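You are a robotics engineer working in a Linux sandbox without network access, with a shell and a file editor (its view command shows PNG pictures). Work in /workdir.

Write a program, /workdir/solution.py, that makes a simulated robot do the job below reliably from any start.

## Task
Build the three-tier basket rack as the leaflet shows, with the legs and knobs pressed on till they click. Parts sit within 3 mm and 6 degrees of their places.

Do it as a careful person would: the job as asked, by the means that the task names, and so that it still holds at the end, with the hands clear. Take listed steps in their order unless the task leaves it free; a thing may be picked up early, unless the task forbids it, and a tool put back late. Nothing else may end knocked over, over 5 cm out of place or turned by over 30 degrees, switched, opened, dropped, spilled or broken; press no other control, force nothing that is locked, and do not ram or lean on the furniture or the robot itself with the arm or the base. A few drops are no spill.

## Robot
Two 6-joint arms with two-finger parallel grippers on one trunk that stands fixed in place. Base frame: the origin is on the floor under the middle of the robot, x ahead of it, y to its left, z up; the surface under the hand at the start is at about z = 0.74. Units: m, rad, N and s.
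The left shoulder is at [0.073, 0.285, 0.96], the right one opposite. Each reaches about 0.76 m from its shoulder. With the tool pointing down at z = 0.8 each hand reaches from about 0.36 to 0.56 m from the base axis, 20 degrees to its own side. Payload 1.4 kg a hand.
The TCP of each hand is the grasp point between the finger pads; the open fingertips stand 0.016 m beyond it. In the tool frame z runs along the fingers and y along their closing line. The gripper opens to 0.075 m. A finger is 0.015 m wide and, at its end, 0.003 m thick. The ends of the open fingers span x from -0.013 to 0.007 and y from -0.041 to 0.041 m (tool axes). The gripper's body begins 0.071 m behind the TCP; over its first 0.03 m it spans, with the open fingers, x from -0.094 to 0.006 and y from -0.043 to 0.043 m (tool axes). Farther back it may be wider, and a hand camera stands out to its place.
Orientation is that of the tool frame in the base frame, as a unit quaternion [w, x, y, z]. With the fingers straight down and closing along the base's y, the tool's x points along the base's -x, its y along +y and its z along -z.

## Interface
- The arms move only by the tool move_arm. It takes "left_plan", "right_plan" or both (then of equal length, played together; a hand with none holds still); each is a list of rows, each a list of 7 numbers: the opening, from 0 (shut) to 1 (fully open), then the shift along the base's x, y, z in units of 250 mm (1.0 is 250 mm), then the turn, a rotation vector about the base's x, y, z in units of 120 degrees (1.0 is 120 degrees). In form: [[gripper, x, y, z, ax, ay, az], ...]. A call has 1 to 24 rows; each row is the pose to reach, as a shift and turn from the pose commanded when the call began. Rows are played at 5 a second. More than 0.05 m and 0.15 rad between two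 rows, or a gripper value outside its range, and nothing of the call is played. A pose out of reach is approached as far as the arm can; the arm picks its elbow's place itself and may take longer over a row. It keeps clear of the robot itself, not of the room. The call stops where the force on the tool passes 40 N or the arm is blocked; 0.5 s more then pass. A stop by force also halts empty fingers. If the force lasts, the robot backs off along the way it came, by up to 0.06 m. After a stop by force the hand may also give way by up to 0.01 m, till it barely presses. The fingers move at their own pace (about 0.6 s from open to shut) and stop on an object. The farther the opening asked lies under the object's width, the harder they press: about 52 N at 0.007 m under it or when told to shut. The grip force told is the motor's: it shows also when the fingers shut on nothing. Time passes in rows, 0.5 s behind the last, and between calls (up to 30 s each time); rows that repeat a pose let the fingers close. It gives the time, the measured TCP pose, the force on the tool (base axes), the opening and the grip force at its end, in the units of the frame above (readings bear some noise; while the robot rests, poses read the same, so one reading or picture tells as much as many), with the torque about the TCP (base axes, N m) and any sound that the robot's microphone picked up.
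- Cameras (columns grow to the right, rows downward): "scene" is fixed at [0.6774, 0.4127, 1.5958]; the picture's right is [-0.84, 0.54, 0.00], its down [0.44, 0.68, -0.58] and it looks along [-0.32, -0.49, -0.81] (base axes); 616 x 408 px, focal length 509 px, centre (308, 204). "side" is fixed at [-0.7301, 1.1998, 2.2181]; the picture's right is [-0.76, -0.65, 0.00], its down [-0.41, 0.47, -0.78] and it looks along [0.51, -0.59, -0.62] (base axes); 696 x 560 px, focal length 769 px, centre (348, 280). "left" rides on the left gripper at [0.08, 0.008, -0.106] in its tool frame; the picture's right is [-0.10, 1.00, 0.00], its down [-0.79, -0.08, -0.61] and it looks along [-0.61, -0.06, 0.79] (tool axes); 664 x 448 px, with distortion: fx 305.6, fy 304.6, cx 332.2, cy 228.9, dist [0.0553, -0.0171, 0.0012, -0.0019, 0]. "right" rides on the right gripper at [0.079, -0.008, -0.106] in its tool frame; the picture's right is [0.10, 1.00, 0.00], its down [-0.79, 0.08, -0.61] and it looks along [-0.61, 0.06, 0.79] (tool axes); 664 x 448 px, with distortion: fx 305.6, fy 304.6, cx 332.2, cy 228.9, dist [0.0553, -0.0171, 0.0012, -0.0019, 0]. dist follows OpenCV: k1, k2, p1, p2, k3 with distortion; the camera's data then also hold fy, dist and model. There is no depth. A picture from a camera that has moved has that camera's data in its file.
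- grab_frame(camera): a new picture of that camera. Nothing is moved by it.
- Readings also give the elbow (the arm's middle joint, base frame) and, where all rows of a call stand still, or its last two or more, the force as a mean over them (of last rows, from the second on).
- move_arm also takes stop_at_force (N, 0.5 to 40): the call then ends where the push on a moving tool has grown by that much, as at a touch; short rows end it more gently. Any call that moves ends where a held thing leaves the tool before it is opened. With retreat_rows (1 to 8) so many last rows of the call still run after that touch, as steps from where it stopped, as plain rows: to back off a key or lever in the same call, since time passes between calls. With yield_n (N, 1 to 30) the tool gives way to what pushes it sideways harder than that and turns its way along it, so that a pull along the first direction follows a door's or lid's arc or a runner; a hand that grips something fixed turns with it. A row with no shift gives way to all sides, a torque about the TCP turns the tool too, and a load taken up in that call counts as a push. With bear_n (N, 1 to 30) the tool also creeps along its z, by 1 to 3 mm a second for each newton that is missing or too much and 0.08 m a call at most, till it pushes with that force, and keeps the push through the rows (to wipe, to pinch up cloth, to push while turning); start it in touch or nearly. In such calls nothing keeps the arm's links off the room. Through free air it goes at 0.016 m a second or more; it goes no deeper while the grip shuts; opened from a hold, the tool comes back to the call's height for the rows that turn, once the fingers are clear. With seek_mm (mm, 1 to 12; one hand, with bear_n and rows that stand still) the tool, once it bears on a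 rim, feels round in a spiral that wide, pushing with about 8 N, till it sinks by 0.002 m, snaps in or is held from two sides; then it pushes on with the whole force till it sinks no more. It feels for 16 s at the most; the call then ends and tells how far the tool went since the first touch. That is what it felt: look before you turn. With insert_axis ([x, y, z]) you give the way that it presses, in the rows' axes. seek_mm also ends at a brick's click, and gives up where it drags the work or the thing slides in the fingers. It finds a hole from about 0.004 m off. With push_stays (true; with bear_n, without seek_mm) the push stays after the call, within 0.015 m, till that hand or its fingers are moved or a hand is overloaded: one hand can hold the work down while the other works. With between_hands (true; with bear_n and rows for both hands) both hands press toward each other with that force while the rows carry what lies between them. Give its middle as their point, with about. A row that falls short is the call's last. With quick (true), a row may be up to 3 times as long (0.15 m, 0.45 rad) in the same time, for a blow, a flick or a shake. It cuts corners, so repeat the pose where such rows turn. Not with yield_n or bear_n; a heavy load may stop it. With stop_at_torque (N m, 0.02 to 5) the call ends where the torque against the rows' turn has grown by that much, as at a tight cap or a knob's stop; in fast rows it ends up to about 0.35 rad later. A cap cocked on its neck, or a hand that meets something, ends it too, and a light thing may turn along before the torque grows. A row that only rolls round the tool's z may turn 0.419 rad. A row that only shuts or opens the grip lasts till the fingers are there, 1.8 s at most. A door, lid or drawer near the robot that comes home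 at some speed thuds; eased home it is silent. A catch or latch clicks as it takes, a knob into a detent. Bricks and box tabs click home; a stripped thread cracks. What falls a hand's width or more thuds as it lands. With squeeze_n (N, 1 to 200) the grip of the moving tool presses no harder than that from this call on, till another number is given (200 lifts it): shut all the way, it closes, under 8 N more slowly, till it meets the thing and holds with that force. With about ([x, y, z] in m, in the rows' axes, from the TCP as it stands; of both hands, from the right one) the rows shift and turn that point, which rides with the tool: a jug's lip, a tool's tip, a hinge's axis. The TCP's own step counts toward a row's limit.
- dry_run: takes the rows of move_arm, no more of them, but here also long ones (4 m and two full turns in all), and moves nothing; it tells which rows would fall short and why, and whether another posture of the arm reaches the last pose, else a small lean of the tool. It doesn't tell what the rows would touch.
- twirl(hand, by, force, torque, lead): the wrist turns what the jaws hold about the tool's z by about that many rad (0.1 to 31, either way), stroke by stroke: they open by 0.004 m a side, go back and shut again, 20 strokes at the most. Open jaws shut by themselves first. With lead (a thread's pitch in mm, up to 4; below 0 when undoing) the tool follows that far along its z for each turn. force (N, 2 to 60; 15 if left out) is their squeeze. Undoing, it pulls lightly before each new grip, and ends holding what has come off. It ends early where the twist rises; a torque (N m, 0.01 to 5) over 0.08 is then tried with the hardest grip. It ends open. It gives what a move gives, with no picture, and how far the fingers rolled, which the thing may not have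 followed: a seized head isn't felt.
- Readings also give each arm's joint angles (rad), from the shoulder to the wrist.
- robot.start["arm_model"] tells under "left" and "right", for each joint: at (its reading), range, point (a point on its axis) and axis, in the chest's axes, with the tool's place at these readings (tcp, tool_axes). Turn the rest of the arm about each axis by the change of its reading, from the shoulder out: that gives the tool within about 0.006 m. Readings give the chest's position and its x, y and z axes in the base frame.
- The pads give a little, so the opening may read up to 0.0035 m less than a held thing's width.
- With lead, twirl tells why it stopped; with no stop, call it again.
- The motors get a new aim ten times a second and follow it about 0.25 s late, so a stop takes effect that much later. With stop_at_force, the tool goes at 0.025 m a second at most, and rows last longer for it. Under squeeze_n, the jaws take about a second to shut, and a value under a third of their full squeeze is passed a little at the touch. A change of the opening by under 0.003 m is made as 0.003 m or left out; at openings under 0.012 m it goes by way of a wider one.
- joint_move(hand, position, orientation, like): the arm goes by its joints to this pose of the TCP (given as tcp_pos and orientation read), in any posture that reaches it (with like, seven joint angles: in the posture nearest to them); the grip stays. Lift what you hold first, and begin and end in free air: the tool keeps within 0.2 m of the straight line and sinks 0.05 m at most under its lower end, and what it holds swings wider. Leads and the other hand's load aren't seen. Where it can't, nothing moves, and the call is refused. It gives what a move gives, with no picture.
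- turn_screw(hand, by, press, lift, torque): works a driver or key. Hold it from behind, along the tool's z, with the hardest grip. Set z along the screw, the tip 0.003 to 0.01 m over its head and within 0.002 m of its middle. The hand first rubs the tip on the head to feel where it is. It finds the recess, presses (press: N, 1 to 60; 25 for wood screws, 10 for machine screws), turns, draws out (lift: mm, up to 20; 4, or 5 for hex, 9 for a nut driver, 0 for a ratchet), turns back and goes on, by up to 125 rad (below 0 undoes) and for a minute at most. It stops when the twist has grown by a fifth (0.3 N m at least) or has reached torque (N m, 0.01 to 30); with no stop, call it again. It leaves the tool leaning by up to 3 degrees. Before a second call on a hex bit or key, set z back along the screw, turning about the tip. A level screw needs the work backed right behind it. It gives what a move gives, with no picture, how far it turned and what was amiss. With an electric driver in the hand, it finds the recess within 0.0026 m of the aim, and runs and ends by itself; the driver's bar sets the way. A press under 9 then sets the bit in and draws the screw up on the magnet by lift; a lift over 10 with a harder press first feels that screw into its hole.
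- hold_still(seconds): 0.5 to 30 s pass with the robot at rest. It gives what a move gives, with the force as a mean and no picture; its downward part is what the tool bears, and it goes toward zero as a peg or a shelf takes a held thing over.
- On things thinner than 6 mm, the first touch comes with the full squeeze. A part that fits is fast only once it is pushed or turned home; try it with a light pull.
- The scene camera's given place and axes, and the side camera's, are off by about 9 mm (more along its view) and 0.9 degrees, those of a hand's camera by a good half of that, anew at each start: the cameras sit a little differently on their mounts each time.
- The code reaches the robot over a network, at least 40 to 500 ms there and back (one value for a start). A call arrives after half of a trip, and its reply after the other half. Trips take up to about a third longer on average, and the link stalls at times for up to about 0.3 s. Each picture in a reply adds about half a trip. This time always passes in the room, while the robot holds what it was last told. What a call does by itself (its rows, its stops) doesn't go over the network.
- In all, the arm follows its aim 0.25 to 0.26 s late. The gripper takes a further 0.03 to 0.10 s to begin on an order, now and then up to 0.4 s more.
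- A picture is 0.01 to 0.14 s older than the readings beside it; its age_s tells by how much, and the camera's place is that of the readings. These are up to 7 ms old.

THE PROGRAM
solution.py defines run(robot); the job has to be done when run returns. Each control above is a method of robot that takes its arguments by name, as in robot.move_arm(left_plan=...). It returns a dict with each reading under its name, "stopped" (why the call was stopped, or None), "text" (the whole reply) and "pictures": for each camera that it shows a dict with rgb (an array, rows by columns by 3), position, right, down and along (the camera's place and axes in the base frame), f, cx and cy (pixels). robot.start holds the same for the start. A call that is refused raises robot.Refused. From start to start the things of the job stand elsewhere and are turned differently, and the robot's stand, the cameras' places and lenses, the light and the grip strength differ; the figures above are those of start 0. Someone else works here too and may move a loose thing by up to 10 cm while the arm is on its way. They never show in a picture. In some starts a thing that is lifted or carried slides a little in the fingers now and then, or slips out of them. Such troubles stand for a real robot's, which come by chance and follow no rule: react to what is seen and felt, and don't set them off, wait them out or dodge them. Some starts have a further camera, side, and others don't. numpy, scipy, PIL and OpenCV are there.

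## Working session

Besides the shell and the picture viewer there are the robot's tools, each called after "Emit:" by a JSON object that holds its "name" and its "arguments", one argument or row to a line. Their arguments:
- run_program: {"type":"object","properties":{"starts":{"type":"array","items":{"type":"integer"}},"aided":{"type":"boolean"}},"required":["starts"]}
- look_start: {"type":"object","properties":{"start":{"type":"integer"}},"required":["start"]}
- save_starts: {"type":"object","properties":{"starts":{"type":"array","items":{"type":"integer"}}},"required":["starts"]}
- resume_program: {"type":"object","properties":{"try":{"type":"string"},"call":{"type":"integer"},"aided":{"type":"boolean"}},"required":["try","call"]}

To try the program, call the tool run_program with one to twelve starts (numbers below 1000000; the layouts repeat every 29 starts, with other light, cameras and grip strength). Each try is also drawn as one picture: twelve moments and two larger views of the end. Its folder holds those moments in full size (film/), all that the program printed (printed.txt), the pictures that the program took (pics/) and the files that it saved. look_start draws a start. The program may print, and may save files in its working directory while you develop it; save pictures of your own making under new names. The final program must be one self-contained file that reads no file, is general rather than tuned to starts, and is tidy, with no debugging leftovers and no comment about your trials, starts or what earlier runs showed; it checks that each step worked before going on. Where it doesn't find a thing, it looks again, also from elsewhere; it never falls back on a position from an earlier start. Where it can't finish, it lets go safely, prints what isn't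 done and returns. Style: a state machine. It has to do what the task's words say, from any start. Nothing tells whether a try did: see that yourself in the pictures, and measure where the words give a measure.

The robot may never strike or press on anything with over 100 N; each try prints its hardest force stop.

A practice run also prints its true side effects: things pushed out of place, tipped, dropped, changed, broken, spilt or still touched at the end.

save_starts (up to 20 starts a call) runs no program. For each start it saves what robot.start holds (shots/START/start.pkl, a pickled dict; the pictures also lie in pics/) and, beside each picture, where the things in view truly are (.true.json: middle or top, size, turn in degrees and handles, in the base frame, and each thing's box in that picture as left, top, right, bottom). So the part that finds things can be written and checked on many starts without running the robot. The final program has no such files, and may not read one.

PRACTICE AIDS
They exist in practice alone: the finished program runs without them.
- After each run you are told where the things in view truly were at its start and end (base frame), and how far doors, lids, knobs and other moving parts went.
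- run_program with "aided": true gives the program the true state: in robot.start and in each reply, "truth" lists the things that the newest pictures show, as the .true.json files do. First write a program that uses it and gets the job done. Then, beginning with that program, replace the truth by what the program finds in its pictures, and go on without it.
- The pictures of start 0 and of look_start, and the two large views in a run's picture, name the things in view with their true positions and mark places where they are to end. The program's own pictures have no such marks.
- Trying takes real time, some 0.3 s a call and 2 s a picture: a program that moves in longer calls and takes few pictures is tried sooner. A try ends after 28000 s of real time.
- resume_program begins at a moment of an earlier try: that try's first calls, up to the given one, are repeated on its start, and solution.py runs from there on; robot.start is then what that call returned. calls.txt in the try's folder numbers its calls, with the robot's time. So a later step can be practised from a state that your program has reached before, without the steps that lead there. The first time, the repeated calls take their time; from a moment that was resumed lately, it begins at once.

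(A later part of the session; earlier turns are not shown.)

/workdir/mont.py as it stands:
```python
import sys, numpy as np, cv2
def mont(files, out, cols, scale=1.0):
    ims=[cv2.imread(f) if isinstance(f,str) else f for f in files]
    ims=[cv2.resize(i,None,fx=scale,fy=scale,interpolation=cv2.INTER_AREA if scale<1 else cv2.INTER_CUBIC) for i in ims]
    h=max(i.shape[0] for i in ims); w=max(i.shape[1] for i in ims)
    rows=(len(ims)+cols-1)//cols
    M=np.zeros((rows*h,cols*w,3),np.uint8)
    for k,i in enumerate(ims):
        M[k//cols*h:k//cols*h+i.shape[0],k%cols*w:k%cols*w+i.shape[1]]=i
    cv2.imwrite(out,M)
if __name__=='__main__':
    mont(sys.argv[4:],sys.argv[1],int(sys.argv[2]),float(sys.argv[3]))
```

```bash
cd /workdir && cat sim.py sv.py dv.py src/z_dev.py build.py
```

```text
exec(open('sv.py').read())
import io
SR=np.random.default_rng(0)
def draw(self,arm,path,opening,shake):
    arm.q=np.array(path[-1]); arm.aim=arm.q-arm.sag
    if opening is not None and not arm.held: arm.opening=arm.width=min(opening,OPEN)
    arm.update(); ST['len']+=length_of(path)
Rig.draw=draw
def grip(self,arm,opening): arm.opening=arm.width=opening
Rig.grip=grip
def push(self,arm,q,point,force,shake=0): self.clicks+=np.linalg.norm(force)>10
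Rig.push=push
Rig.look=lambda self,arm:None
_close=Hands.close
def close(self,arm,part,grasp,place):
    self.rig.grip=lambda a,o: setattr(a,'width',grasp.width); _close(self,arm,part,grasp,place); del self.rig.grip
Hands.close=close
Hands.find_held=lambda s,v,a:True
Hands.sight=lambda s,a,seat=None,held=True:None
Hands.peek=lambda s,a,seat:None
Hands.check=lambda s,a,p,seat:True
Scout.focus=lambda s,a,p:None
def search(s):
    for p in s.world.parts: p.credits=1
Scout.search=search
Scout.observe=lambda s,v:None
class OK: edges=score=shown=1
locate=lambda *a:OK
_rake=Hands.rake
def rake(self,stroke):
    part=stroke.at; _rake(self,stroke)
    d=(stroke.tools[2]-stroke.tools[1])[:3,3]*SR.uniform(0.5,0.9)
    m=part.middle(); part.place=pose(m+d)@flat_pose(0,0,0,SR.normal(0,0.2))@pose(-m)@part.place; part.credits=1; self.world.parts.append(part)
Hands.rake=rake
ST={}
def perturb(job,n):
    W=job.world
    for _ in range(n):
        p=job.foreman.loose_parts()[SR.integers(len(job.foreman.loose_parts()))]; old=p.place
        for _ in range(100):
            a=SR.uniform(0,6.28); m=apply(old,p.shape.middle); p.place=pose(m+SR.uniform(.03,.1)*np.array([math.cos(a),math.sin(a),0]))@flat_pose(0,0,0,SR.normal(0,0.5))@pose(-m)@old
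            pts=apply(p.place,floor_points(p.kind))
            if W.bare(pts).all() and pts[:,0].min()>W.near and min(np.linalg.norm((p.middle()-a.foot)[:2]) for a in W.arms)<.69 and all(cdist(pts[:,:2],apply(o.world(),floor_points(o.kind))[:,:2]).min()>.014 for o in W.parts if o is not p): break
        else: p.place=old
def simulate(S,seed=0,verbose=False):
    global SR,print
    job=true_world(S); SR=np.random.default_rng(seed+S); job.looks=0; job.troubles=job.detours=0
    if seed: perturb(job,4)
    RANDOM.bit_generator.state=np.random.default_rng(seed).bit_generator.state
    ST.update(len=0); out=io.StringIO(); DEV['log']=out; t0=time.process_time()
    say=print; print=lambda *a: log('PRINT',*a)
    try: job.run(job.decide)
    except Exception: log('CRASH',traceback.format_exc())
    print=say; L=out.getvalue().split('\n'); open(f'tmp/sim_{S}_{seed}.txt','w').write(out.getvalue())
    P=[l for l in L if ' PLAN ' in l]; pr=[l.split('PRINT ')[1] for l in L if 'PRINT' in l]
    mx=max([float(x[1:]) for l in P if 'SEAT' in l for x in l.split('SEAT')[1].split()[1:2]]+[0])
    print(S,seed,'site',job.foreman.site.place[:2,3],'aside',sum(' spot ' in l for l in P)-1,'rake',sum('RAKE' in l for l in P),'pass',sum('pass' in l for l in P),'maxput',mx,f'cpu {time.process_time()-t0:.0f}','CRASH'*('CRASH' in out.getvalue()),[p[:60] for p in dict.fromkeys(pr) if p!='The rack is built.'],flush=True)
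    return job
if __name__=='__main__':
    for S in eval(sys.argv[1]): simulate(S,int(sys.argv[2]) if len(sys.argv)>2 else 0)
exec(open('dv.py').read())
import json
def surveyed(S):
    for run in ('022','021','020','019'):
        d=f'/workdir/runs/{run}_start{S}'
        if os.path.isdir(d):
            fs=sorted(glob.glob(d+'/dev/s*_take.pk'))
            if fs:
                n=os.path.basename(fs[0])[:5]; f=d+f'/dev/{n}_decide.pk'
            else: f=sorted(glob.glob(d+'/dev/s*_decide.pk'))[-1]
            return f
class NoRobot:
    start={}
def world_of(S): return restore(surveyed(S),NoRobot())[0]
def truth(S):
    out=[]
    for f in glob.glob(f'/workdir/shots/{S}/pics/*.true.json'):
        for t in json.load(open(f))['things']:
            if not any(t['name']==o['name'] and np.allclose(t['centre'],o['centre'],atol=2e-3) for o in out): out.append(t)
    return out
NAMES={'rack basket':'basket','basket divider':'divider','cutlery cup':'cup','rack leg':'leg','rack knob':'knob'}
def true_world(S):
    """surveyed world with legs put right by truth and false parts dropped"""
    job=world_of(S); W=job.world; T=truth(S)
    W.parts=[p for p in W.parts if p.trust()>=SURE or p.kind is HOLDER or (p.kind is KNOB and p.middle()[1]<0.3) or (p.kind is LEG and p.middle()[0]<0.76 and p.middle()[1]<0.5)]
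    legs=[t for t in T if t['name']=='rack leg']
    if len(legs)==8:
        W.parts=[p for p in W.parts if p.kind is not LEG]
        for t in legs:
            rest=LEG.rests[0]; y0=math.atan2(rest[1,2],rest[0,2])
            W.parts.append(Part(LEG,'white',flat_pose(*t['centre'][:2],TABLE,t['yaw']*DEG-y0)@rest))
    knobs=sorted((p for p in W.parts if p.kind is KNOB),key=lambda p:-p.trust())
    W.parts=[p for p in W.parts if p not in knobs[4:]]
    for p in W.parts: p.credits=1.0
    return job
import pickle,glob,time,os,sys
for f in sorted(glob.glob('/workdir/src/[a-w]_*.py'))+['/workdir/src/z_dev.py']: exec(compile(open(f).read(),f,'exec'))
sys.path.insert(0,'/workdir')
from mont import mont
def rundir(r): return sorted(glob.glob(f'/workdir/runs/{r}*'),key=len)[0]
def replies(r):
    out={}
    with open(rundir(r)+'/dev/replies.pk','rb') as f:
        while True:
            try: n,name,kw,rep=pickle.load(f)
            except EOFError: return out
            out[n]=(name,kw,rep)
class Replay:
    def __init__(s,r):
        s.rep=replies(r); s.start=pickle.load(open(rundir(r)+'/dev/start.pk','rb')); s.Refused=Exception
    def __getattr__(s,name):
        def call(**kw):
            if DEV['calls'] not in s.rep: raise SystemExit('replay over')
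            n,k,rep=s.rep[DEV['calls']]
            if n!=name or (name=='grab_frame' and k!=kw): raise SystemExit(f'replay diverged at {DEV["calls"]}: {n} vs {name}')
            return dict(rep,pictures={c:dict(p,rgb=cv2.imdecode(p['rgb'],1)) for c,p in rep['pictures'].items()})
        return call
def load(r,call,name='*'):
    os.makedirs('/workdir/tmp/d',exist_ok=True)
    f=sorted(glob.glob(rundir(r)+f'/dev/s{call:04d}_{name}.pk'),key=os.path.getmtime)[0]
    return restore(f,Recorder(Replay(r)))
def scatter(pts,xr,yr,title='',size=(330,230)):
    im=np.full((size[1],size[0],3),255,np.uint8); P=lambda x,y:(int((x-xr[0])/(xr[1]-xr[0])*size[0]),int((yr[1]-y)/(yr[1]-yr[0])*size[1]))
    for y in np.linspace(*yr,7)[1:-1]: cv2.line(im,P(xr[0],y),P(xr[1],y),(225,225,225),1); cv2.putText(im,f'{y:.3g}',P(xr[0],y),0,.35,(0,0,0),1)
    for x in np.linspace(*xr,5)[1:-1]: cv2.putText(im,f'{x:.2g}',(P(x,0)[0],size[1]-3),0,.35,(0,0,0),1)
    C=dict(r=(0,0,255),b=(255,0,0),g=(0,160,0),y=(0,200,220),k=(0,0,0))
    for x,y,c,m in pts: cv2.drawMarker(im,P(x,y),C[c],cv2.MARKER_DIAMOND if m else cv2.MARKER_TILTED_CROSS,6,1)
    cv2.putText(im,title,(40,12),0,.4,(0,0,0),1); cv2.rectangle(im,(0,0),(size[0]-1,size[1]-1),(0,0,0),1); return im
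def pic(r,call,R={}):
    if r not in R: R.clear(); R[r]=replies(r)
    return cv2.imdecode(list(R[r][call][2]['pictures'].values())[0]['rgb'],1)[...,::-1].copy()
def topmap(job,extra=(),k=5):
    W=job.world; h=np.logical_and.accumulate(W.unknown,2).sum(2)
    im=np.full(h.shape+(3,),255,np.uint8); im[W.cleanness<=0]=(200,230,255); im[h>0]=np.stack([200-h*9]*3,-1)[h>0]
    im=cv2.resize(im[::-1,::-1],None,fx=k,fy=k,interpolation=cv2.INTER_NEAREST)
    P=lambda p:np.stack([(BENCH_HIGH[1]-p[...,1])/CELL*k+k/2,(BENCH_HIGH[0]-p[...,0])/CELL*k+k/2],-1).astype(np.int32)
    C=dict(green=(0,160,0),yellow=(0,200,230),red=(0,0,220),blue=(255,0,0),white=(255,0,255),black=(0,0,0),wood=(40,90,150))
    for b in W.bodies(): cv2.polylines(im,[cv2.convexHull(P(apply(b.world(),b.shape.corners)))],True,C[b.colour],1)
    cv2.polylines(im,[cv2.convexHull(P(apply(job.foreman.site.world(),BASKET.shape.corners)))],True,(255,255,0),1)
    for a in W.arms: cv2.circle(im,tuple(int(v) for v in P(a.foot)),int(.6/CELL*k),(200,200,0),1)
    cv2.line(im,tuple(int(v) for v in P(np.array([W.near,1]))),tuple(int(v) for v in P(np.array([W.near,-1]))),(0,128,0),1)
    for p in extra: cv2.circle(im,tuple(int(v) for v in P(np.asarray(p))),2,(0,0,255),-1)
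    return im


# ---------------------------------------------------------------- DEV
import pickle, gzip, os, time, sys, traceback, glob
np.set_printoptions(precision=2, suppress=True, linewidth=170)
S6 = np.array([1e3] * 3 + [57.3] * 3)
DEV = dict(calls=0, t0=time.time(), log=None, replies=[], simt=0.0, shown=0)


def log(*a):
    line = f"[{DEV['calls']} {DEV['simt']:.0f}s {time.process_time():.0f}c] " + " ".join(str(x) for x in a)
    if DEV["log"]:
        DEV["log"].write(line + "\n"); DEV["log"].flush()
    else:
        print(line)


def describe(plan):
    def one(s):
        return f"{s.arm.side[0]} c{s.cost:.1f} at{s.tool[:3,3]*1e3//1} tilt{angle_between(-EZ,s.tool[:3,2])/DEG:.0f}"
    g = plan.take.grasp
    if not plan.put:
        t = plan.take
        return log("PLAN RAKE", t.at.kind.name, t.at.middle()[:2] * 1e3 // 1, one(t), f"roll{t.q[5]/DEG:.0f} pull{np.linalg.norm(t.tools[2]-t.tools[1])*1e3:.0f} beyond{np.linalg.norm((apply(t.tool,EZ*.014)-t.at.middle())[:2])*1e3:.0f}")
    log("PLAN", plan.take.at.colour, plan.take.at.kind.name, one(plan.take), "->", "pass " + one(plan.give) + " " + one(plan.receive) + " ->" if plan.give else "",
        "SEAT" if plan.put.at.parent else "spot", one(plan.put), "grasp", g.tool[:3, 3] * 1e3 // 1, g.tool[:3, 2])


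def drawn(v, bodies, s=1.5, others=()):
    im = cv2.resize(v.rgb[..., ::-1].astype(np.uint8), None, fx=s, fy=s, interpolation=cv2.INTER_CUBIC)
    for b in bodies:
        P, u, n, o = v.outline(b, list(bodies) + list(others))
        for p, k in zip(u, o):
            cv2.circle(im, (int(((p[0] + .5) * s - .5) * 16), int(((p[1] + .5) * s - .5) * 16)), 11, (255, 0, 255) if k else (255, 255, 0), -1, cv2.LINE_AA, 4)
    return im


def show(view, bodies, others=()):
    if DEV.get("dir"):
        DEV["shown"] += 1
        cv2.imwrite(f"{DEV['dir']}/v{DEV['calls']:04d}_{DEV['shown']}.jpg", drawn(view, bodies, 1.5, others))


def constants():
    out = {"TRUNK": TRUNK, "PALM": PALM}
    for k in (BASKET, DIVIDER, LEG, KNOB, CUP, HOLDER):
        out["K" + k.name] = k; out["S" + k.name] = k.shape
    return out


class Saver(pickle.Pickler):
    def persistent_id(self, obj):
        if isinstance(obj, Recorder): return "robot"
        if isinstance(obj, type) and obj.__module__ == Node.__module__: return "T" + obj.__name__
        if isinstance(obj, Grasp):
            for k in (BASKET, DIVIDER, LEG, KNOB, CUP):
                if any(obj is g for g in k.grasps): return ("G", k.name, obj.tool.tobytes(), obj.width)
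        if isinstance(obj, (Kind, Shape)):
            return next(n for n, c in constants().items() if c is obj)
        return None


class Loader(pickle.Unpickler):
    def persistent_load(self, pid):
        if pid == "robot": return self.robot
        if isinstance(pid, tuple):
            tool = np.frombuffer(pid[2]).reshape(4, 4).copy()
            return next((g for g in constants()["K" + pid[1]].grasps if np.allclose(g.tool, tool, atol=1e-6)), Grasp(tool, pid[3], 0))
        if pid[0] == "T" and pid != "TRUNK": return globals()[pid[1:]]
        return constants()[pid]


def checkpoint(job, state):
    log("STATE", state.__name__)
    if DEV.get("dir"):
        field, job.world.field = job.world.field, None
        pairs, job.mover.planner.pairs = job.mover.planner.pairs, {}
        with gzip.open(f"{DEV['dir']}/s{DEV['calls']:04d}_{state.__name__}.pk", "wb", 1) as f:
            Saver(f).dump((job, state.__name__, RANDOM.bit_generator.state, DEV["calls"]))
        job.world.field, job.mover.planner.pairs = field, pairs


def restore(path, robot):
    loader = Loader(gzip.open(path)); loader.robot = robot
    job, name, RANDOM.bit_generator.state, DEV["calls"] = loader.load()
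    for k, v in dict(stuck=[], reserved=[], costs={}).items(): job.foreman.__dict__.setdefault(k, v)
    return job, getattr(job, name)


class Recorder:
    def __init__(self, robot):
        self.robot, self.start = robot, robot.start
        self.Refused = getattr(robot, "Refused", Exception)

    def __getattr__(self, name):
        def call(**kw):
            DEV["calls"] += 1
            reply = getattr(self.robot, name)(**kw)
            DEV["simt"] = reply.get("time", DEV["simt"])
            if DEV.get("dir"):
                with open(f"{DEV['dir']}/replies.pk", "ab") as f:
                    light = dict(reply, pictures={c: dict(p, rgb=cv2.imencode(".png", p["rgb"], [cv2.IMWRITE_PNG_COMPRESSION, 1])[1]) for c, p in (reply.get("pictures") or {}).items()})
                    pickle.dump((DEV["calls"], name, kw, light), f)
            if name != "grab_frame":
                odd = [l for l in reply["text"].split("\n") if l.strip() and not l.startswith(("left_", "right_", "time", "chest", "left ", "right "))]
                if odd: log("  TEXT", " | ".join(odd)[:400])
            return reply
        return call


def run(robot):
    os.makedirs("dev", exist_ok=True)
    DEV["dir"] = "dev"; DEV["log"] = open("log.txt", "w")
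    rec = Recorder(robot)
    pickle.dump(robot.start, open("dev/start.pk", "wb"))
    global print
    say = print
    print = lambda *a: (log("PRINT", *a), say(*a))
    try:
        if RESUME:
            job, state = restore(RESUME, rec)
            state = getattr(job, RESUME_STATE) if RESUME_STATE else state
        else:
            job = Job(rec); state = job.survey
        job.run(state)
    except SystemExit:
        pass
    except Exception:
        log(traceback.format_exc()); say(traceback.format_exc()[-600:])
    say("calls", DEV["calls"], "sim", DEV["simt"], "cpu", round(time.process_time()), "real", round(time.time() - DEV["t0"]))
import glob,sys,re
args=sys.argv[1:]
src=''.join(open(f).read() for f in sorted(glob.glob('/workdir/src/[a-w]_*.py')))
if args and args[0]=='final':
    import ast
    drop=set()
    for n in ast.walk(ast.parse(src)):
        if isinstance(n,ast.Expr) and isinstance(n.value,ast.Call) and getattr(n.value.func,'id','') in('log','show','describe','checkpoint'):
            drop|=set(range(n.lineno,n.end_lineno+1))
    src=''.join(l for k,l in enumerate(src.splitlines(True),1) if k not in drop and not l.rstrip().endswith('# DEV'))
    src=re.sub(r'\n{4,}','\n\n\n',src)
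else:
    resume=None
    if args: resume=sorted(glob.glob(f'/workdir/runs/{args[0]}*/dev/s{int(args[1]):04d}_*.pk'),key=lambda f:__import__('os').path.getmtime(f))[0]
    src+=open('/workdir/src/z_dev.py').read()+f'\nRESUME={resume!r}\nRESUME_STATE={(args[2] if len(args)>2 else None)!r}\n'
    for f in sorted(glob.glob('/workdir/src/x_*.py')): src+=open(f).read()
    print(resume)
compile(src,'solution.py','exec')
open('/workdir/solution.py','w').write(src)
```

```bash
cd /workdir && grep 'PLAN\|PRINT\|site' tmp/sim_20_0.txt | cut -c1-190 | head -40; echo; grep 'PLAN\|PRINT\|site' tmp/sim_23_0.txt | cut -c1-190 | head -50
```

```text
[51 0s 1c] site [ 0.43 -0.  ] 90.0
[51 0s 4c] PLAN black knob l c0.6 at[406. -64. 759.] tilt0 ->  spot l c0.5 at[440. 279. 759.] tilt0 grasp [-2.  0. 19.] [ 0.  0. -1.]
[51 0s 4c] PLAN blue cup r c0.3 at[365. -11. 768.] tilt0 ->  spot r c0.3 at[ 497. -166.  768.] tilt0 grasp [ 0. -4. 28.] [ 0.  0. -1.]
[51 0s 5c] PLAN green basket l c0.5 at[504.  90. 772.] tilt9 ->  spot l c0.4 at[427.  92. 772.] tilt9 grasp [93.  2. 32.] [ 0.   -0.16 -0.99]
[51 0s 8c] PLAN white divider r c0.3 at[ 386. -255.  784.] tilt9 ->  SEAT r c0.3 at[427.   0. 782.] tilt9 grasp [-3.  0. 36.] [ 0.16  0.   -0.99]
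[51 0s 11c] PLAN RAKE leg [652. -22.] r c3.6 at[678. -10. 757.] tilt38 roll99 pull60 beyond37
[51 0s 20c] PLAN white leg l c0.9 at[384. 366. 760.] tilt27 ->  SEAT l c1.3 at[484. -82. 834.] tilt63 grasp [-11.   0.  52.] [ 0.89  0.   -0.45]
[51 0s 29c] PLAN white leg l c1.0 at[470. 449. 760.] tilt27 ->  SEAT l c1.5 at[484.  98. 803.] tilt63 grasp [-11.   0.  21.] [ 0.89  0.   -0.45]
[51 0s 41c] PLAN white leg l c1.1 at[458. 153. 760.] tilt27 ->  SEAT l c1.6 at[363. -83. 795.] tilt63 grasp [-11.   0.  13.] [ 0.89  0.   -0.45]
[51 0s 58c] PLAN white leg l c0.6 at[342. 299. 760.] tilt0 -> pass l c0.2 at[412. 157. 837.] tilt29 r c0.6 at[395. 130. 840.] tilt63 -> SEAT r c0.2 at[368.  88. 832.] tilt18 grasp [10.  0. 2
[51 0s 60c] PLAN yellow basket l c0.5 at[569. 324. 772.] tilt18 ->  SEAT l c0.5 at[427.  93. 873.] tilt18 grasp [93.  2. 32.] [ 0.   -0.31 -0.95]
[51 0s 62c] PLAN white divider r c0.4 at[ 419. -269.  784.] tilt18 ->  SEAT r c0.3 at[427.   0. 883.] tilt18 grasp [ 2.  0. 36.] [-0.31  0.   -0.95]
[51 0s 69c] PLAN white leg l c0.6 at[390. 507. 760.] tilt0 -> pass l c0.4 at[313. 161. 868.] tilt26 r c0.4 at[293. 136. 872.] tilt64 -> SEAT r c0.3 at[487. -92. 933.] tilt18 grasp [10.  0. 2
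[51 0s 74c] PLAN white leg l c0.7 at[328. 249. 760.] tilt0 -> pass l c0.5 at[ 294. -178.  834.] tilt52 r c0.8 at[ 303. -219.  842.] tilt43 -> SEAT r c0.6 at[487.  88. 932.] tilt45 grasp [-11
[51 0s 79c] PLAN red basket r c0.7 at[ 624. -197.  771.] tilt36 ->  spot r c0.7 at[ 669. -246.  771.] tilt36 grasp [93.  3. 31.] [ 0.   -0.59 -0.81]
[51 0s 92c] PLAN white leg r c2.2 at[606. -62. 757.] tilt36 ->  SEAT r c3.6 at[363. -87. 945.] tilt54 grasp [ 7.  0. 62.] [-0.81  0.   -0.59]
[51 0s 94c] PLAN RAKE leg [683.  60.] l c3.7 at[699.  53. 757.] tilt41 roll-96 pull60 beyond26
[51 0s 96c] PLAN RAKE leg [652.  71.] l c3.4 at[670.  64. 758.] tilt32 roll-95 pull60 beyond26
[51 0s 100c] PLAN RAKE leg [615.  86.] l c3.2 at[635.  78. 758.] tilt20 roll-95 pull60 beyond26
[51 0s 102c] PRINT there is no way to bring a white leg to its place
[51 0s 103c] PRINT there is no way to bring a white leg to its place
[51 0s 105c] PRINT there is no way to bring a white leg to its place
[51 0s 106c] PRINT there is no way to bring a white leg to its place
[51 0s 108c] PRINT there is no way to bring a white leg to its place
[51 0s 109c] PRINT there is no way to bring a white leg to its place
[51 0s 111c] PRINT there is no way to bring a white leg to its place
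[51 0s 112c] PRINT there is no way to bring a white leg to its place
[51 0s 114c] PRINT there is no way to bring a white leg to its place
[51 0s 115c] PRINT there is no way to bring a white leg to its place
[51 0s 117c] PRINT there is no way to bring a white leg to its place
[51 0s 118c] PRINT there is no way to bring a white leg to its place
[51 0s 118c] PRINT Not done: white leg, red basket, white divider, black knob, black knob, black knob, black knob, blue cup, blue cup

[26 0s 1c] site [ 0.42 -0.08] 90.0
[26 0s 4c] PLAN black knob r c0.5 at[ 356. -162.  759.] tilt0 ->  spot r c0.5 at[ 448. -290.  759.] tilt0 grasp [-2.  0. 19.] [ 0.  0. -1.]
[26 0s 4c] PLAN blue cup r c0.4 at[418. -17. 768.] tilt9 ->  spot r c0.6 at[ 369. -279.  768.] tilt9 grasp [ -3. -17.  28.] [ 0.16  0.   -0.99]
[26 0s 5c] PLAN black knob r c0.5 at[ 483. -186.  759.] tilt0 ->  spot r c0.5 at[ 508. -246.  759.] tilt0 grasp [-2.  0. 19.] [ 0.  0. -1.]
[26 0s 5c] PLAN green basket r c0.5 at[472. -65. 772.] tilt9 ->  spot r c0.5 at[417.  17. 772.] tilt9 grasp [93.  2. 32.] [ 0.   -0.16 -0.99]
[26 0s 8c] PLAN white divider r c0.4 at[ 416. -417.  784.] tilt9 ->  SEAT r c0.3 at[417. -76. 782.] tilt9 grasp [-3.  0. 36.] [ 0.16  0.   -0.99]
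[26 0s 11c] PLAN RAKE leg [742. -64.] r c4.3 at[743. -64. 755.] tilt53 roll99 pull60 beyond12
[26 0s 13c] PLAN RAKE leg [697. -80.] r c3.7 at[715. -74. 757.] tilt41 roll98 pull60 beyond27
[26 0s 14c] PLAN RAKE leg [666. -91.] r c3.5 at[689. -83. 758.] tilt35 roll-95 pull60 beyond32
[26 0s 20c] PLAN white leg r c1.0 at[ 605. -116.  758.] tilt27 ->  SEAT r c3.4 at[472.  19. 838.] tilt63 grasp [ 8.  0. 56.] [-0.89  0.   -0.45]
[26 0s 28c] PLAN white leg l c1.4 at[347. 127. 759.] tilt36 ->  SEAT l c1.0 at[ 473. -158.  836.] tilt54 grasp [-10.   0.  54.] [ 0.81  0.   -0.59]
[26 0s 38c] PLAN white leg l c1.0 at[412. 322. 760.] tilt27 ->  SEAT l c1.3 at[ 354. -157.  803.] tilt63 grasp [-11.   0.  21.] [ 0.89  0.   -0.45]
[26 0s 54c] PLAN white leg r c1.2 at[ 557. -143.  760.] tilt27 ->  SEAT r c1.6 at[352.   8. 795.] tilt63 grasp [-11.   0.  13.] [ 0.89  0.   -0.45]
[26 0s 57c] PLAN yellow basket l c0.6 at[493. 245. 772.] tilt18 ->  SEAT l c0.5 at[417.  17. 873.] tilt18 grasp [93.  2. 32.] [ 0.   -0.31 -0.95]
[26 0s 59c] PLAN white divider r c0.5 at[ 452. -417.  784.] tilt18 ->  SEAT r c0.3 at[417. -76. 883.] tilt18 grasp [ 2.  0. 36.] [-0.31  0.   -0.95]
[26 0s 69c] PLAN white leg r c1.0 at[414.  79. 760.] tilt9 -> pass r c0.8 at[ 271. -183.  856.] tilt41 l c0.5 at[ 257. -144.  864.] tilt81 -> SEAT l c0.3 at[477.  16. 933.] tilt27 grasp [10.
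[26 0s 74c] PLAN white leg l c1.9 at[507.  71. 760.] tilt10 -> pass l c0.4 at[330. 183. 878.] tilt39 r c0.5 at[332. 138. 898.] tilt67 -> SEAT r c0.3 at[ 477. -166.  933.] tilt18 grasp [-11. 
[26 0s 78c] PLAN RAKE leg [624.  73.] l c3.2 at[642.  65. 758.] tilt26 roll-97 pull60 beyond26
[26 0s 91c] PLAN white leg l c1.6 at[602. 108. 760.] tilt13 -> pass l c0.2 at[382. 129. 837.] tilt59 r c0.5 at[394. 105. 875.] tilt25 -> SEAT r c0.4 at[357.  11. 938.] tilt18 grasp [-11.   0
[26 0s 91c] PLAN RAKE leg [719.  84.] l c4.2 at[698.  90. 757.] tilt38 roll95 pull60 beyond13
[26 0s 95c] PLAN white leg l c2.2 at[647. 101. 757.] tilt36 ->  SEAT l c4.6 at[ 363. -159.  945.] tilt54 grasp [ 7.  0. 62.] [-0.81  0.   -0.59]
[26 0s 96c] PLAN red basket r c0.7 at[ 592. -290.  771.] tilt36 ->  SEAT r c0.7 at[416.  17. 973.] tilt36 grasp [93.  3. 31.] [ 0.   -0.59 -0.81]
[26 0s 97c] PLAN white divider r c0.6 at[ 488. -417.  783.] tilt27 ->  SEAT r c0.5 at[416. -76. 984.] tilt27 grasp [ 3.  0. 35.] [-0.45  0.   -0.89]
[26 0s 99c] PLAN black knob r c1.0 at[ 505. -247.  757.] tilt27 ->  SEAT r c0.6 at[ 475. -167. 1001.] tilt27 grasp [-5.  0. 17.] [ 0.45  0.   -0.89]
[26 0s 100c] PLAN black knob r c0.5 at[ 369. -435.  759.] tilt0 ->  spot r c0.5 at[ 513. -286.  759.] tilt0 grasp [-2.  0. 19.] [ 0.  0. -1.]
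[26 0s 101c] PLAN black knob r c0.5 at[ 447. -290.  759.] tilt0 ->  spot r c0.5 at[ 454. -290.  759.] tilt0 grasp [-2.  0. 19.] [ 0.  0. -1.]
[26 0s 102c] PLAN black knob r c0.5 at[ 454. -290.  759.] tilt0 ->  spot r c0.5 at[ 451. -299.  759.] tilt0 grasp [-2.  0. 19.] [ 0.  0. -1.]
[26 0s 103c] PLAN black knob r c0.5 at[ 451. -299.  759.] tilt0 ->  spot r c0.5 at[ 453. -305.  759.] tilt0 grasp [-2.  0. 19.] [ 0.  0. -1.]
[26 0s 104c] PLAN black knob r c0.5 at[ 452. -305.  759.] tilt0 ->  spot r c0.5 at[ 454. -305.  759.] tilt0 grasp [-2.  0. 19.] [ 0.  0. -1.]
[26 0s 105c] PLAN black knob r c0.5 at[ 454. -305.  759.] tilt0 ->  spot r c0.5 at[ 460. -300.  759.] tilt0 grasp [-2.  0. 19.] [ 0.  0. -1.]
[26 0s 106c] PLAN black knob r c0.5 at[ 460. -300.  759.] tilt0 ->  spot r c0.5 at[ 455. -296.  759.] tilt0 grasp [-2.  0. 19.] [ 0.  0. -1.]
[26 0s 107c] PLAN black knob r c0.5 at[ 455. -296.  759.] tilt0 ->  spot r c0.5 at[ 455. -298.  759.] tilt0 grasp [-2.  0. 19.] [ 0.  0. -1.]
[26 0s 108c] PLAN black knob r c0.5 at[ 455. -298.  759.] tilt0 ->  spot r c0.5 at[ 459. -278.  759.] tilt0 grasp [-2.  0. 19.] [ 0.  0. -1.]
[26 0s 109c] PLAN black knob r c0.5 at[ 459. -278.  759.] tilt0 ->  spot r c0.5 at[ 456. -303.  759.] tilt0 grasp [-2.  0. 19.] [ 0.  0. -1.]
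[26 0s 110c] PLAN black knob r c0.5 at[ 456. -303.  759.] tilt0 ->  spot r c0.5 at[ 456. -305.  759.] tilt0 grasp [-2.  0. 19.] [ 0.  0. -1.]
[26 0s 110c] PLAN black knob r c0.5 at[ 456. -305.  759.] tilt0 ->  spot r c0.5 at[ 454. -297.  759.] tilt0 grasp [-2.  0. 19.] [ 0.  0. -1.]
[26 0s 111c] PLAN black knob r c0.5 at[ 454. -297.  759.] tilt0 ->  spot r c0.5 at[ 451. -303.  759.] tilt0 grasp [-2.  0. 19.] [ 0.  0. -1.]
[26 0s 112c] PLAN black knob r c0.5 at[ 451. -303.  759.] tilt0 ->  spot r c0.5 at[ 455. -283.  759.] tilt0 grasp [-2.  0. 19.] [ 0.  0. -1.]
[26 0s 113c] PLAN black knob r c0.5 at[ 455. -283.  759.] tilt0 ->  spot r c0.5 at[ 456. -302.  759.] tilt0 grasp [-2.  0. 19.] [ 0.  0. -1.]
[26 0s 114c] PLAN black knob r c0.5 at[ 456. -302.  759.] tilt0 ->  spot r c0.5 at[ 452. -307.  759.] tilt0 grasp [-2.  0. 19.] [ 0.  0. -1.]
[26 0s 115c] PLAN black knob r c0.5 at[ 452. -307.  759.] tilt0 ->  spot r c0.5 at[ 455. -306.  759.] tilt0 grasp [-2.  0. 19.] [ 0.  0. -1.]
[26 0s 116c] PLAN black knob r c0.5 at[ 455. -306.  759.] tilt0 ->  spot r c0.5 at[ 457. -279.  759.] tilt0 grasp [-2.  0. 19.] [ 0.  0. -1.]
[26 0s 117c] PLAN black knob r c0.5 at[ 457. -279.  759.] tilt0 ->  spot r c0.5 at[ 456. -289.  759.] tilt0 grasp [-2.  0. 19.] [ 0.  0. -1.]
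[26 0s 118c] PLAN black knob r c0.5 at[ 456. -289.  759.] tilt0 ->  spot r c0.5 at[ 458. -305.  759.] tilt0 grasp [-2.  0. 19.] [ 0.  0. -1.]
[26 0s 119c] PLAN black knob r c0.5 at[ 458. -305.  759.] tilt0 ->  spot r c0.5 at[ 452. -290.  759.] tilt0 grasp [-2.  0. 19.] [ 0.  0. -1.]
[26 0s 120c] PLAN black knob r c0.5 at[ 452. -290.  759.] tilt0 ->  spot r c0.5 at[ 455. -303.  759.] tilt0 grasp [-2.  0. 19.] [ 0.  0. -1.]
[26 0s 120c] PLAN black knob r c0.5 at[ 455. -303.  759.] tilt0 ->  spot r c0.5 at[ 456. -298.  759.] tilt0 grasp [-2.  0. 19.] [ 0.  0. -1.]
[26 0s 121c] PLAN black knob r c0.5 at[ 456. -298.  759.] tilt0 ->  spot r c0.5 at[ 452. -289.  759.] tilt0 grasp [-2.  0. 19.] [ 0.  0. -1.]
[26 0s 121c] PRINT there is no way to bring a black knob to its place
[26 0s 121c] PRINT there is no way to bring a black knob to its place
```

```bash
cd /workdir && cat src/e_arm.py src/c_parts.py
```

```text
# ---------------------------------------------------------------- the arms

OPEN = 0.075
# What parts the true tool from the motors' readings: six joint offsets, the sag of two wrist joints, the shift and
# lean of the arm's foot, and the shift of the TCP. These are the values expected before anything has been seen.
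FAULT_MEAN = np.array([0, 6, 0, 0, 0, 0, 10, 4.5, 0, 0, 0, 0, -14, 0, 0, 0]) * 1e-3
FAULT_SPREAD = np.array([5, 7, 5, 40, 22, 30, 3, 2, 8, 4, 3, 4, 5, 1, 0.5, 1]) * 1e-3
JOINT_PLAY = np.array([2.2, 0.8, 0.8, 1.2, 1.0, 0.8]) * 1e-3
STIFFNESS = np.array([80.0, 80.0, 80.0, 10.0, 10.0, 10.0])
FRICTION = np.array([4, 14, 9, 11, 7, 6]) * 1e-3
SAG = np.array([0, 4, -3, 5.5, 0, 0]) * 1e-3


def hand_balls():
    """Balls (x, y, z, radius, side) that fill the gripper; those with a side ride on that finger."""
    balls = []
    for z, step in ((13.2, 3.5), (9, 4.5), (4, 6), (-2, 7), (-10, 8), (-20, 10), (-32, 13), (-46, 17), (-60, 22)):
        back, front, inner, outer = (np.interp(z, FINGER[:, 0], FINGER[:, k]) for k in range(1, 5))
        radius = max((outer - inner) / 2, 1.6) + max(0.0, -z - 15) * 0.06
        for x in np.linspace(back + radius * 0.7, front - radius * 0.7, round((front - back - radius) / step) + 1):
            balls += [(x, side * (inner + radius), z, radius, side) for side in (-1, 1)]
    balls += [(x, y, -84, 23, 0) for x in (-80, -56, -32, -8) for y in (-29, 0, 29)]
    balls += [(-44, 0, z, 42, 0) for z in (-110, -140, -175)]
    balls += [(-80, 0, -112, 25, 0), (82, 0, -110, 28, 0), (50, 0, -116, 16, 0), (28, 0, -118, 16, 0), (6, 0, -120, 16, 0)]
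    return np.array(balls) * [MM, MM, MM, MM, 1]


HAND = hand_balls()
LINK_RADII = np.array([52, 52, 52, 48, 48, 48, 50, 60, 54, 54]) * MM
NO_LOAD = np.zeros((0, 3))


def gripper_balls(tools, opening):
    """Centres of the gripper's balls for an array of tool poses."""
    centres = HAND[:, :3] + np.multiply.outer(np.multiply.outer(opening, HAND[:, 4]) / 2, EY)
    return centres @ np.swapaxes(tools[..., :3, :3], -1, -2) + tools[..., None, :3, 3]


class Arm:
    """One arm. Its angles are azimuth, three pitches, swing and roll: R = Rz Ry Ry Ry Rx Rz."""

    def __init__(self, side, start):
        self.side = side
        model, real = start["arm_model"][side], [0, 1, 3, 4, 5, 6]
        chest = np.array(start["chest position"])
        point, axis = np.array(model["point"])[real] + chest, unit(np.array(model["axis"], float)[real])
        tool = pose(np.array(model["tcp"]) + chest, Rotation.from_matrix(np.array(model["tool_axes"]).T).as_matrix())
        hub = point[5] + axis[5] * ((point[4] - point[5]) @ axis[5])
        self.foot = np.append(point[0, :2], point[1, 2])
        self.lengths = np.linalg.norm(np.diff([self.foot, point[1], point[2], point[3], hub], axis=0), axis=1)
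        self.offset = tool[:3, :3].T @ (tool[:3, 3] - hub)
        self.faults = FAULT_MEAN.copy()
        at = self.plain_angles(tool, self.offset)[0]
        signs = np.sign((self.jacobian(at)[3:].T * axis).sum(1))
        spans = np.array(model["range"])[real] - np.array(model["at"])[real][:, None]
        self.limits = np.sort(at[:, None] + signs[:, None] * spans, axis=1)
        self.read(start)
        self.aim = self.q.copy()
        self.opening = self.width
        self.trim, self.sag = np.eye(4), SAG
        self.adrift = False
        self.node = Node(self.tool(self.q))
        self.pinch = Node(np.eye(4), self.node)
        self.mount = self.held = self.grasp = self.other = None
        out = np.sign(self.foot[1])
        self.parking = self.solve(pose((0.29, out * 0.34, 1.07), turns(out * 0.17, 2) @ turns(2.95, 1)))[0]

    def read(self, reply):
        self.reading = quaternion_pose(reply[self.side + "_tcp_pos"], reply[self.side + "_orientation"])
        self.q = self.plain_angles(self.reading, self.offset)[0]
        self.width = reply[self.side + "_grip_width"]
        self.force = np.array(reply[self.side + "_force"])

    def plain_frames(self, q, offset):
        """Shoulder, elbow, wrist and hub points, the wrist's axes and the tool's pose, for an array of angles."""
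        out = np.stack([np.cos(q[..., 0]), np.sin(q[..., 0]), np.zeros_like(q[..., 0])], -1)
        points = [self.foot + self.lengths[0] * out]
        pitches = np.cumsum(q[..., 1:4], -1)
        for k in range(3):
            pitch = pitches[..., k, None]
            points.append(points[-1] + self.lengths[k + 1] * (np.sin(pitch) * out + np.cos(pitch) * EZ))
        wrist = turns(q[..., 0], 2) @ turns(pitches[..., 2], 1)
        axes = wrist @ turns(q[..., 4], 0) @ turns(q[..., 5], 2)
        return points, wrist, poses(points[-1] + axes @ offset, axes)

    def plain_angles(self, tools, offset):
        """Angles for an array of tool poses, and how far the elbow could still stretch."""
        hub = tools[..., :3, 3] - tools[..., :3, :3] @ offset - self.foot
        azimuth = np.arctan2(hub[..., 1], hub[..., 0])
        m = turns(-azimuth, 2) @ tools[..., :3, :3]
        pitch = np.arctan2(m[..., 0, 2], m[..., 2, 2]) % (2 * math.pi)
        near, upper, fore, link = self.lengths
        x = np.hypot(hub[..., 0], hub[..., 1]) - near - link * np.sin(pitch)
        z = hub[..., 2] - link * np.cos(pitch)
        elbow = np.arccos(np.clip((x * x + z * z - upper ** 2 - fore ** 2) / (2 * upper * fore), -1, 1))
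        shoulder = np.arctan2(x, z) - np.arctan2(fore * np.sin(elbow), upper + fore * np.cos(elbow))
        return np.stack([azimuth, shoulder, elbow, pitch - shoulder - elbow, -np.arcsin(np.clip(m[..., 1, 2], -1, 1)),
                         np.arctan2(m[..., 1, 0], m[..., 1, 1])], -1), upper + fore - np.hypot(x, z)

    def commanded(self, q):
        return self.plain_frames(q, self.offset)[2]

    def bend(self, q):
        """How far the links stand from what the motors read."""
        pitch = q[..., 1:4].sum(-1)
        bend = np.zeros(q.shape) + self.faults[:6]
        bend[..., 3] += self.faults[6] * np.sin(pitch)
        bend[..., 4] += self.faults[7] * np.sin(q[..., 4]) * np.cos(pitch)
        return bend

    def stand(self):
        lean = rot(np.append(self.faults[11:13], 0))
        return pose(self.foot + self.faults[8:11] - lean @ self.foot, lean)

    def tool(self, q):
        """Where the tool truly is at these motor angles."""
        return self.stand() @ self.plain_frames(q + self.bend(q), self.offset + self.faults[13:])[2]

    def solve(self, tools):
        """Motor angles for an array of true tool poses, and their least distance from a limit."""
        q, stretch = self.plain_angles(inv(self.stand()) @ tools, self.offset + self.faults[13:])
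        q = q - self.bend(q)
        return q, np.minimum(np.minimum(self.slack(q), stretch * 25), 1.3 - np.abs(q[..., 4]))

    def jacobian(self, q, point=None):
        points, wrist, tool = self.plain_frames(q, self.offset)
        axes = np.stack([np.zeros_like(points[0]) + EZ] + [wrist[..., 1]] * 3 + [wrist[..., 0], tool[..., :3, 2]], -2)
        origins = np.stack([np.zeros_like(points[0]) + self.foot] + points + points[-1:], -2)
        levers = (tool[..., :3, 3] if point is None else point)[..., None, :] - origins
        return np.swapaxes(np.concatenate([cross(axes, levers), axes], -1), -1, -2)

    def pushing(self, q, point, force):
        """How far beyond these angles the motors must aim for the arm to push with a force at a point."""
        return force @ self.jacobian(q, point)[..., :3, :] / STIFFNESS

    def friction(self, q):
        """How far beyond a joint its motor must aim before it moves; the shoulder's grows with the reach."""
        reach = np.linalg.norm((self.plain_frames(q, self.offset)[0][3] - self.foot)[:2])
        return FRICTION + [0, 0.03 * (reach - 0.33), 0, 0, 0, 0]

    def slack(self, q):
        return np.minimum(q - self.limits[:, 0], self.limits[:, 1] - q).min(-1)

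    def balls(self, q, opening, load=NO_LOAD):
        """Centres and radii of the balls that fill the arm and its load (points in tool axes) for an array of angles."""
        (shoulder, elbow, wrist, hub), axes, tool = self.plain_frames(q + self.bend(q), self.offset + self.faults[13:])
        links = [hub - 0.05 * axes[..., 0], wrist - 0.025 * axes[..., 0]]
        links += [wrist + (elbow - wrist) * f for f in (0, 0.2, 0.4, 0.6, 0.8, 1)]
        links += [elbow + (shoulder - elbow) * f for f in (0.25, 0.5)]
        carried = load @ np.swapaxes(tool[..., :3, :3], -1, -2) + tool[..., None, :3, 3]
        centres = np.concatenate([gripper_balls(tool, opening), np.stack(links, -2), carried], -2)
        return apply(self.stand(), centres), np.concatenate([HAND[:, 3], LINK_RADII, np.zeros(len(load))])

    def load(self):
        return apply(self.pinch.place @ self.held.place, self.held.kind.skin) if self.held else NO_LOAD

    def update(self):
        self.node.place = self.trim @ self.tool(self.q)

    def angles(self, tool):
        """Motor angles for a tool pose near the place that the camera last looked at."""
        return self.solve(inv(self.trim) @ tool)[0]

    def fingers(self):
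        return [Body(FINGERS[side], "black", pose(side * self.width / 2 * EY), self.node) for side in (-1, 1)]

    def gripper(self):
        return self.fingers() + [Body(PALM, "black", np.eye(4), self.node)]


def calibrate(arms, sightings):
    """Fit the arms' faults to sightings (arm, angles, thing, its pose in the tool's axes, covariance there) of things
    that stand still on the bench. Returns the things' poses."""
    things = list(dict.fromkeys(s[2] for s in sightings))
    size = len(FAULT_MEAN)
    x = np.concatenate([arm.faults for arm in arms] + [np.zeros(3 * len(things))])
    roots = []
    for arm, q, thing, seen, covariance in sightings:
        world = arm.tool(q) @ seen
        k = size * len(arms) + 3 * things.index(thing)
        x[k:k + 3] = world[0, 3], world[1, 3], yaw_of(world)
        turn = np.kron(np.eye(2), arm.tool(q)[:3, :3])
        play = arm.jacobian(q, world[:3, 3]) * JOINT_PLAY
        floor = np.diag([0.3 * MM] * 3 + [0.1 * DEG] * 3) ** 2
        roots.append(np.linalg.inv(np.linalg.cholesky(3 * turn @ covariance @ turn.T + play @ play.T + floor)))

    def errors(x):
        for k, arm in enumerate(arms):
            arm.faults = x[size * k:size * (k + 1)]
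        flats = x[size * len(arms):].reshape(-1, 3)
        places = {thing: flat_pose(f[0], f[1], TABLE, f[2]) for thing, f in zip(things, flats)}
        misses = [gap(arm.tool(q) @ seen, places[thing]) for arm, q, thing, seen, _ in sightings]
        for miss in misses:
            miss[5] = wrap(miss[5], math.pi)
        misses = [root @ miss for root, miss in zip(roots, misses)]
        return np.concatenate(misses + [(arm.faults - FAULT_MEAN) / FAULT_SPREAD for arm in arms]), places

    slopes = None
    for k, scale in enumerate((1e3, 30, 15, 8, 5, 4, 4)):
        e = errors(x)[0]
        if k in (0, 2):
            slopes = np.array([(errors(x + 1e-6 * d)[0] - e) / 1e-6 for d in np.eye(len(x))]).T
        weights = np.ones(len(e))
        n = 6 * len(sightings)
        weights[:n] = np.repeat(1 / (1 + (e[:n].reshape(-1, 6) ** 2).sum(1) / scale ** 2), 6)
        x = x - np.linalg.solve(slopes.T @ (slopes * weights[:, None]), slopes.T @ (weights * e))
    return errors(x)[1]


# ---------------------------------------------------------------- the parts

TABLE = 0.74
HOLED = ("green", "yellow", "red", "blue", "black")
COLOURS = {  # tests on light, blueness, redness, and on the first two against the bench nearby
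    "green": lambda light, blue, red, lift, tint: [(0.15 * np.clip(light + 0.6, 0, 0.4) - red - 0.16) / 0.1,
                                                   (0.2 - blue - red * 0.2) / 0.1],
    "red": lambda light, blue, red, lift, tint: [(red - 0.45) / 0.15],
    "yellow": lambda light, blue, red, lift, tint: [(-blue - 0.5) / 0.2, (0.42 - red) / 0.08, (red + 0.1) / 0.08,
                                                    (-blue - 2.6 * red) / 0.1],
    "blue": lambda light, blue, red, lift, tint: [(blue - 0.45) / 0.15],
    "wood": lambda light, blue, red, lift, tint: [(-blue - 0.13) / 0.06, (red - 0.07) / 0.04, (0.5 - red) / 0.08,
                                                  (blue + 3.2 * red) / 0.08, (-blue - 0.6 * red) / 0.08],
    "black": lambda light, blue, red, lift, tint: [(2.4 * np.clip(blue, 0, 0.25) - light - 0.85) / 0.2, (blue + 0.24) / 0.08,
                                                   (0.5 - blue) / 0.1, (0.21 - np.abs(red + 0.03)) / 0.06],
    "white": lambda light, blue, red, lift, tint: [(tint - 0.032) / 0.02 + lift / 0.16, (0.16 - blue) / 0.03,
                                                   (0.085 - np.abs(red)) / 0.03, (light + 0.55) / 0.15,
                                                   (tint + 0.04) / 0.03],
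    "dark": lambda light, blue, red, lift, tint: [(-lift - 0.4) / 0.15],
    "bench": lambda light, blue, red, lift, tint: [(0.04 - np.abs(tint)) / 0.015, (0.05 - np.abs(red)) / 0.02,
                                                   (light + 0.7) / 0.15],
}


def basket_shape(post=10.9, deck=41.5, stud=5.4, top=53.6, wx=94.55, wy=64.55, wall=3.1, rim=41.9, floor=5.9):
    s = Shape(2.5)
    for i in (-1, 1):
        for j in (-1, 1):
            s.cylinder(i * 90, j * 60, (0, deck), post)
            s.cylinder(i * 90, j * 60, (deck, top - 1.2), stud)
            s.cylinder(i * 90, j * 60, (top - 1.2, top), stud - 1.2, (False, True))
        s.box((-90, 90), (i * wy, i * (wy - wall)), (1.8, rim))
        s.box((i * wx, i * (wx - wall)), (-60, 60), (1.8, rim))
        s.box((-5, 5), (i * 56, i * 62), (floor, 39), edges=False)
    s.box((wall - wx, wx - wall), (wall - wy, wy - wall), (1.8, floor))
    return s.finish()


def leg_shape(radius=10.0, body=59.7, stud=5.5, top=71.7, bevel=1.2):
    s = Shape(1.5)
    s.cylinder(0, 0, (0, body), radius)
    s.cylinder(0, 0, (body, top - bevel), stud, (True, False))
    s.circle(0, 0, 0, 7.2)
    s.cylinder(0, 0, (top - bevel, top), stud - bevel, (False, True))
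    return s.finish()


def knob_shape(radius=10.8, side=16.0, top=24.0):
    s = Shape(1.0)
    s.cylinder(0, 0, (0, side), radius, (True, False))
    s.dome(side, radius, top - side)
    return s.finish()


def divider_shape(half=60.6, thick=1.5, top=34.0, tab=46.0, tab_foot=22.0, tab_top=16.0):
    s = Shape(2.0)
    s.box((-half, half), (-thick, thick), (0, top), edges=False)
    grip = [(-tab_foot, top), (tab_foot, top), (tab_top, tab), (-tab_top, tab)]
    s.prism(*[[(x, y, z) for x, z in grip] for y in (-thick, thick)], edges=False)
    side = [(half, 0), (half, top), (tab_foot, top), (tab_top, tab)]
    outline = side + [(-x, z) for x, z in side[::-1]]
    for k, (x, z) in enumerate(outline):
        for y in (-thick, thick):
            s.line((x, y, z), (outline[k - 1][0], y, outline[k - 1][1]))
        s.line((x, -thick, z), (x, thick, z))
    return s.finish()


def holder_shape(half=67.8, wide=50.0, base=7.6, pitch=36.0, pocket=6.9, top=21.7, length=66.5):
    s = Shape(2.5)
    s.box((-half, half), (-wide, wide), (0, base))
    for y in (-pitch, 0, pitch):
        s.box((-length, length), (y - pocket, y + pocket), (base, top))
    return s.finish()


def cup_shape(half=29.0, deep=18.0, wall=3.0, rim=36.8, top=44.6, reach=25.1, lip=3.0, low=25.8, under=41.6):
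    s = Shape(2.0)
    s.box((-half, half), (-deep, wall - deep), (0, rim), edges=False)
    s.box((-half, half), (deep - wall, deep), (0, top), edges=False)
    for i in (-1, 1):
        s.box((i * half, i * (half - wall)), (-deep, deep), (0, rim), edges=False)
    s.box((-half, half), (-deep, deep), (0, wall), edges=False)
    s.box((-half, half), (deep - wall, reach), (under, top), edges=False)
    s.box((-half, half), (reach - lip, reach), (low, top), edges=False)
    side = [(-deep, rim), (-deep, 0), (deep, 0), (deep, under), (reach - lip, under), (reach - lip, low), (reach, low),
            (reach, top), (deep - wall, top), (deep - wall, rim)]
    for k, (y, z) in enumerate(side):
        for x in (-half, half):
            s.line((x, y, z), (x, *side[k - 1]))
        s.line((-half, y, z), (half, y, z)) if k < 9 else None
    inner = half - wall
    s.line((-inner, wall - deep, rim), (inner, wall - deep, rim))
    for x in (-inner, inner):
        s.line((x, wall - deep, rim), (x, deep - wall, rim))
    return s.finish()


# z, back, front, inner and outer face of a finger whose pad lies at y = 0 (tool axes, mm)
FINGER = np.array([(-62, -78.0, 7.7, 4.1, 26.2), (-50, -65.0, 7.56, 2.9, 21.28), (-40, -54.0, 7.45, 1.95, 17.18),
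                   (-30, -43.25, 7.34, 1.0, 13.09), (-20, -32.65, 7.23, 0, 8.99), (-13, -28.15, 7.15, 0, 6.24),
                   (-5, -23.05, 7.07, 0, 4.84), (3, -17.75, 6.98, 0, 3.5), (10, -11.35, 6.9, 0, 2.31),
                   (13.6, -8.2, 6.75, 0, 1.7)])


def finger_shape(side):
    s = Shape(1.0)
    cuts = [[(x, side * y, z) for x, y in ((back, inner), (back, outer), (front, outer), (front, inner))]
            for z, back, front, inner, outer in FINGER]
    for k, (near, far) in enumerate(zip(cuts, cuts[1:])):
        s.prism(near, far, edges=False)
        if 0 < k < 8:
            s.line(near[2], far[2])
        if k > 3:
            s.line(near[0], far[0])
    s.line(cuts[-1][2], cuts[-1][3])
    return s.finish()


def palm_shape():
    s = Shape()
    for y in range(-52, 52, 13):
        s.box((-92, 9), (y, y + 13), (-100, -62), edges=False)
    return s.finish()


def trunk_shape():
    s = Shape(50)
    s.box((-130, 170), (-440, 440), (760, 835), edges=False)
    s.cylinder(-50, 0, (830, 1600), 55)
    for side in (-1, 1):
        s.cylinder(60, side * 300, (830, 1000), 55)
    return s.finish()


FINGERS = {side: finger_shape(side) for side in (-1, 1)}
PALM = palm_shape()
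TRUNK = trunk_shape()
```

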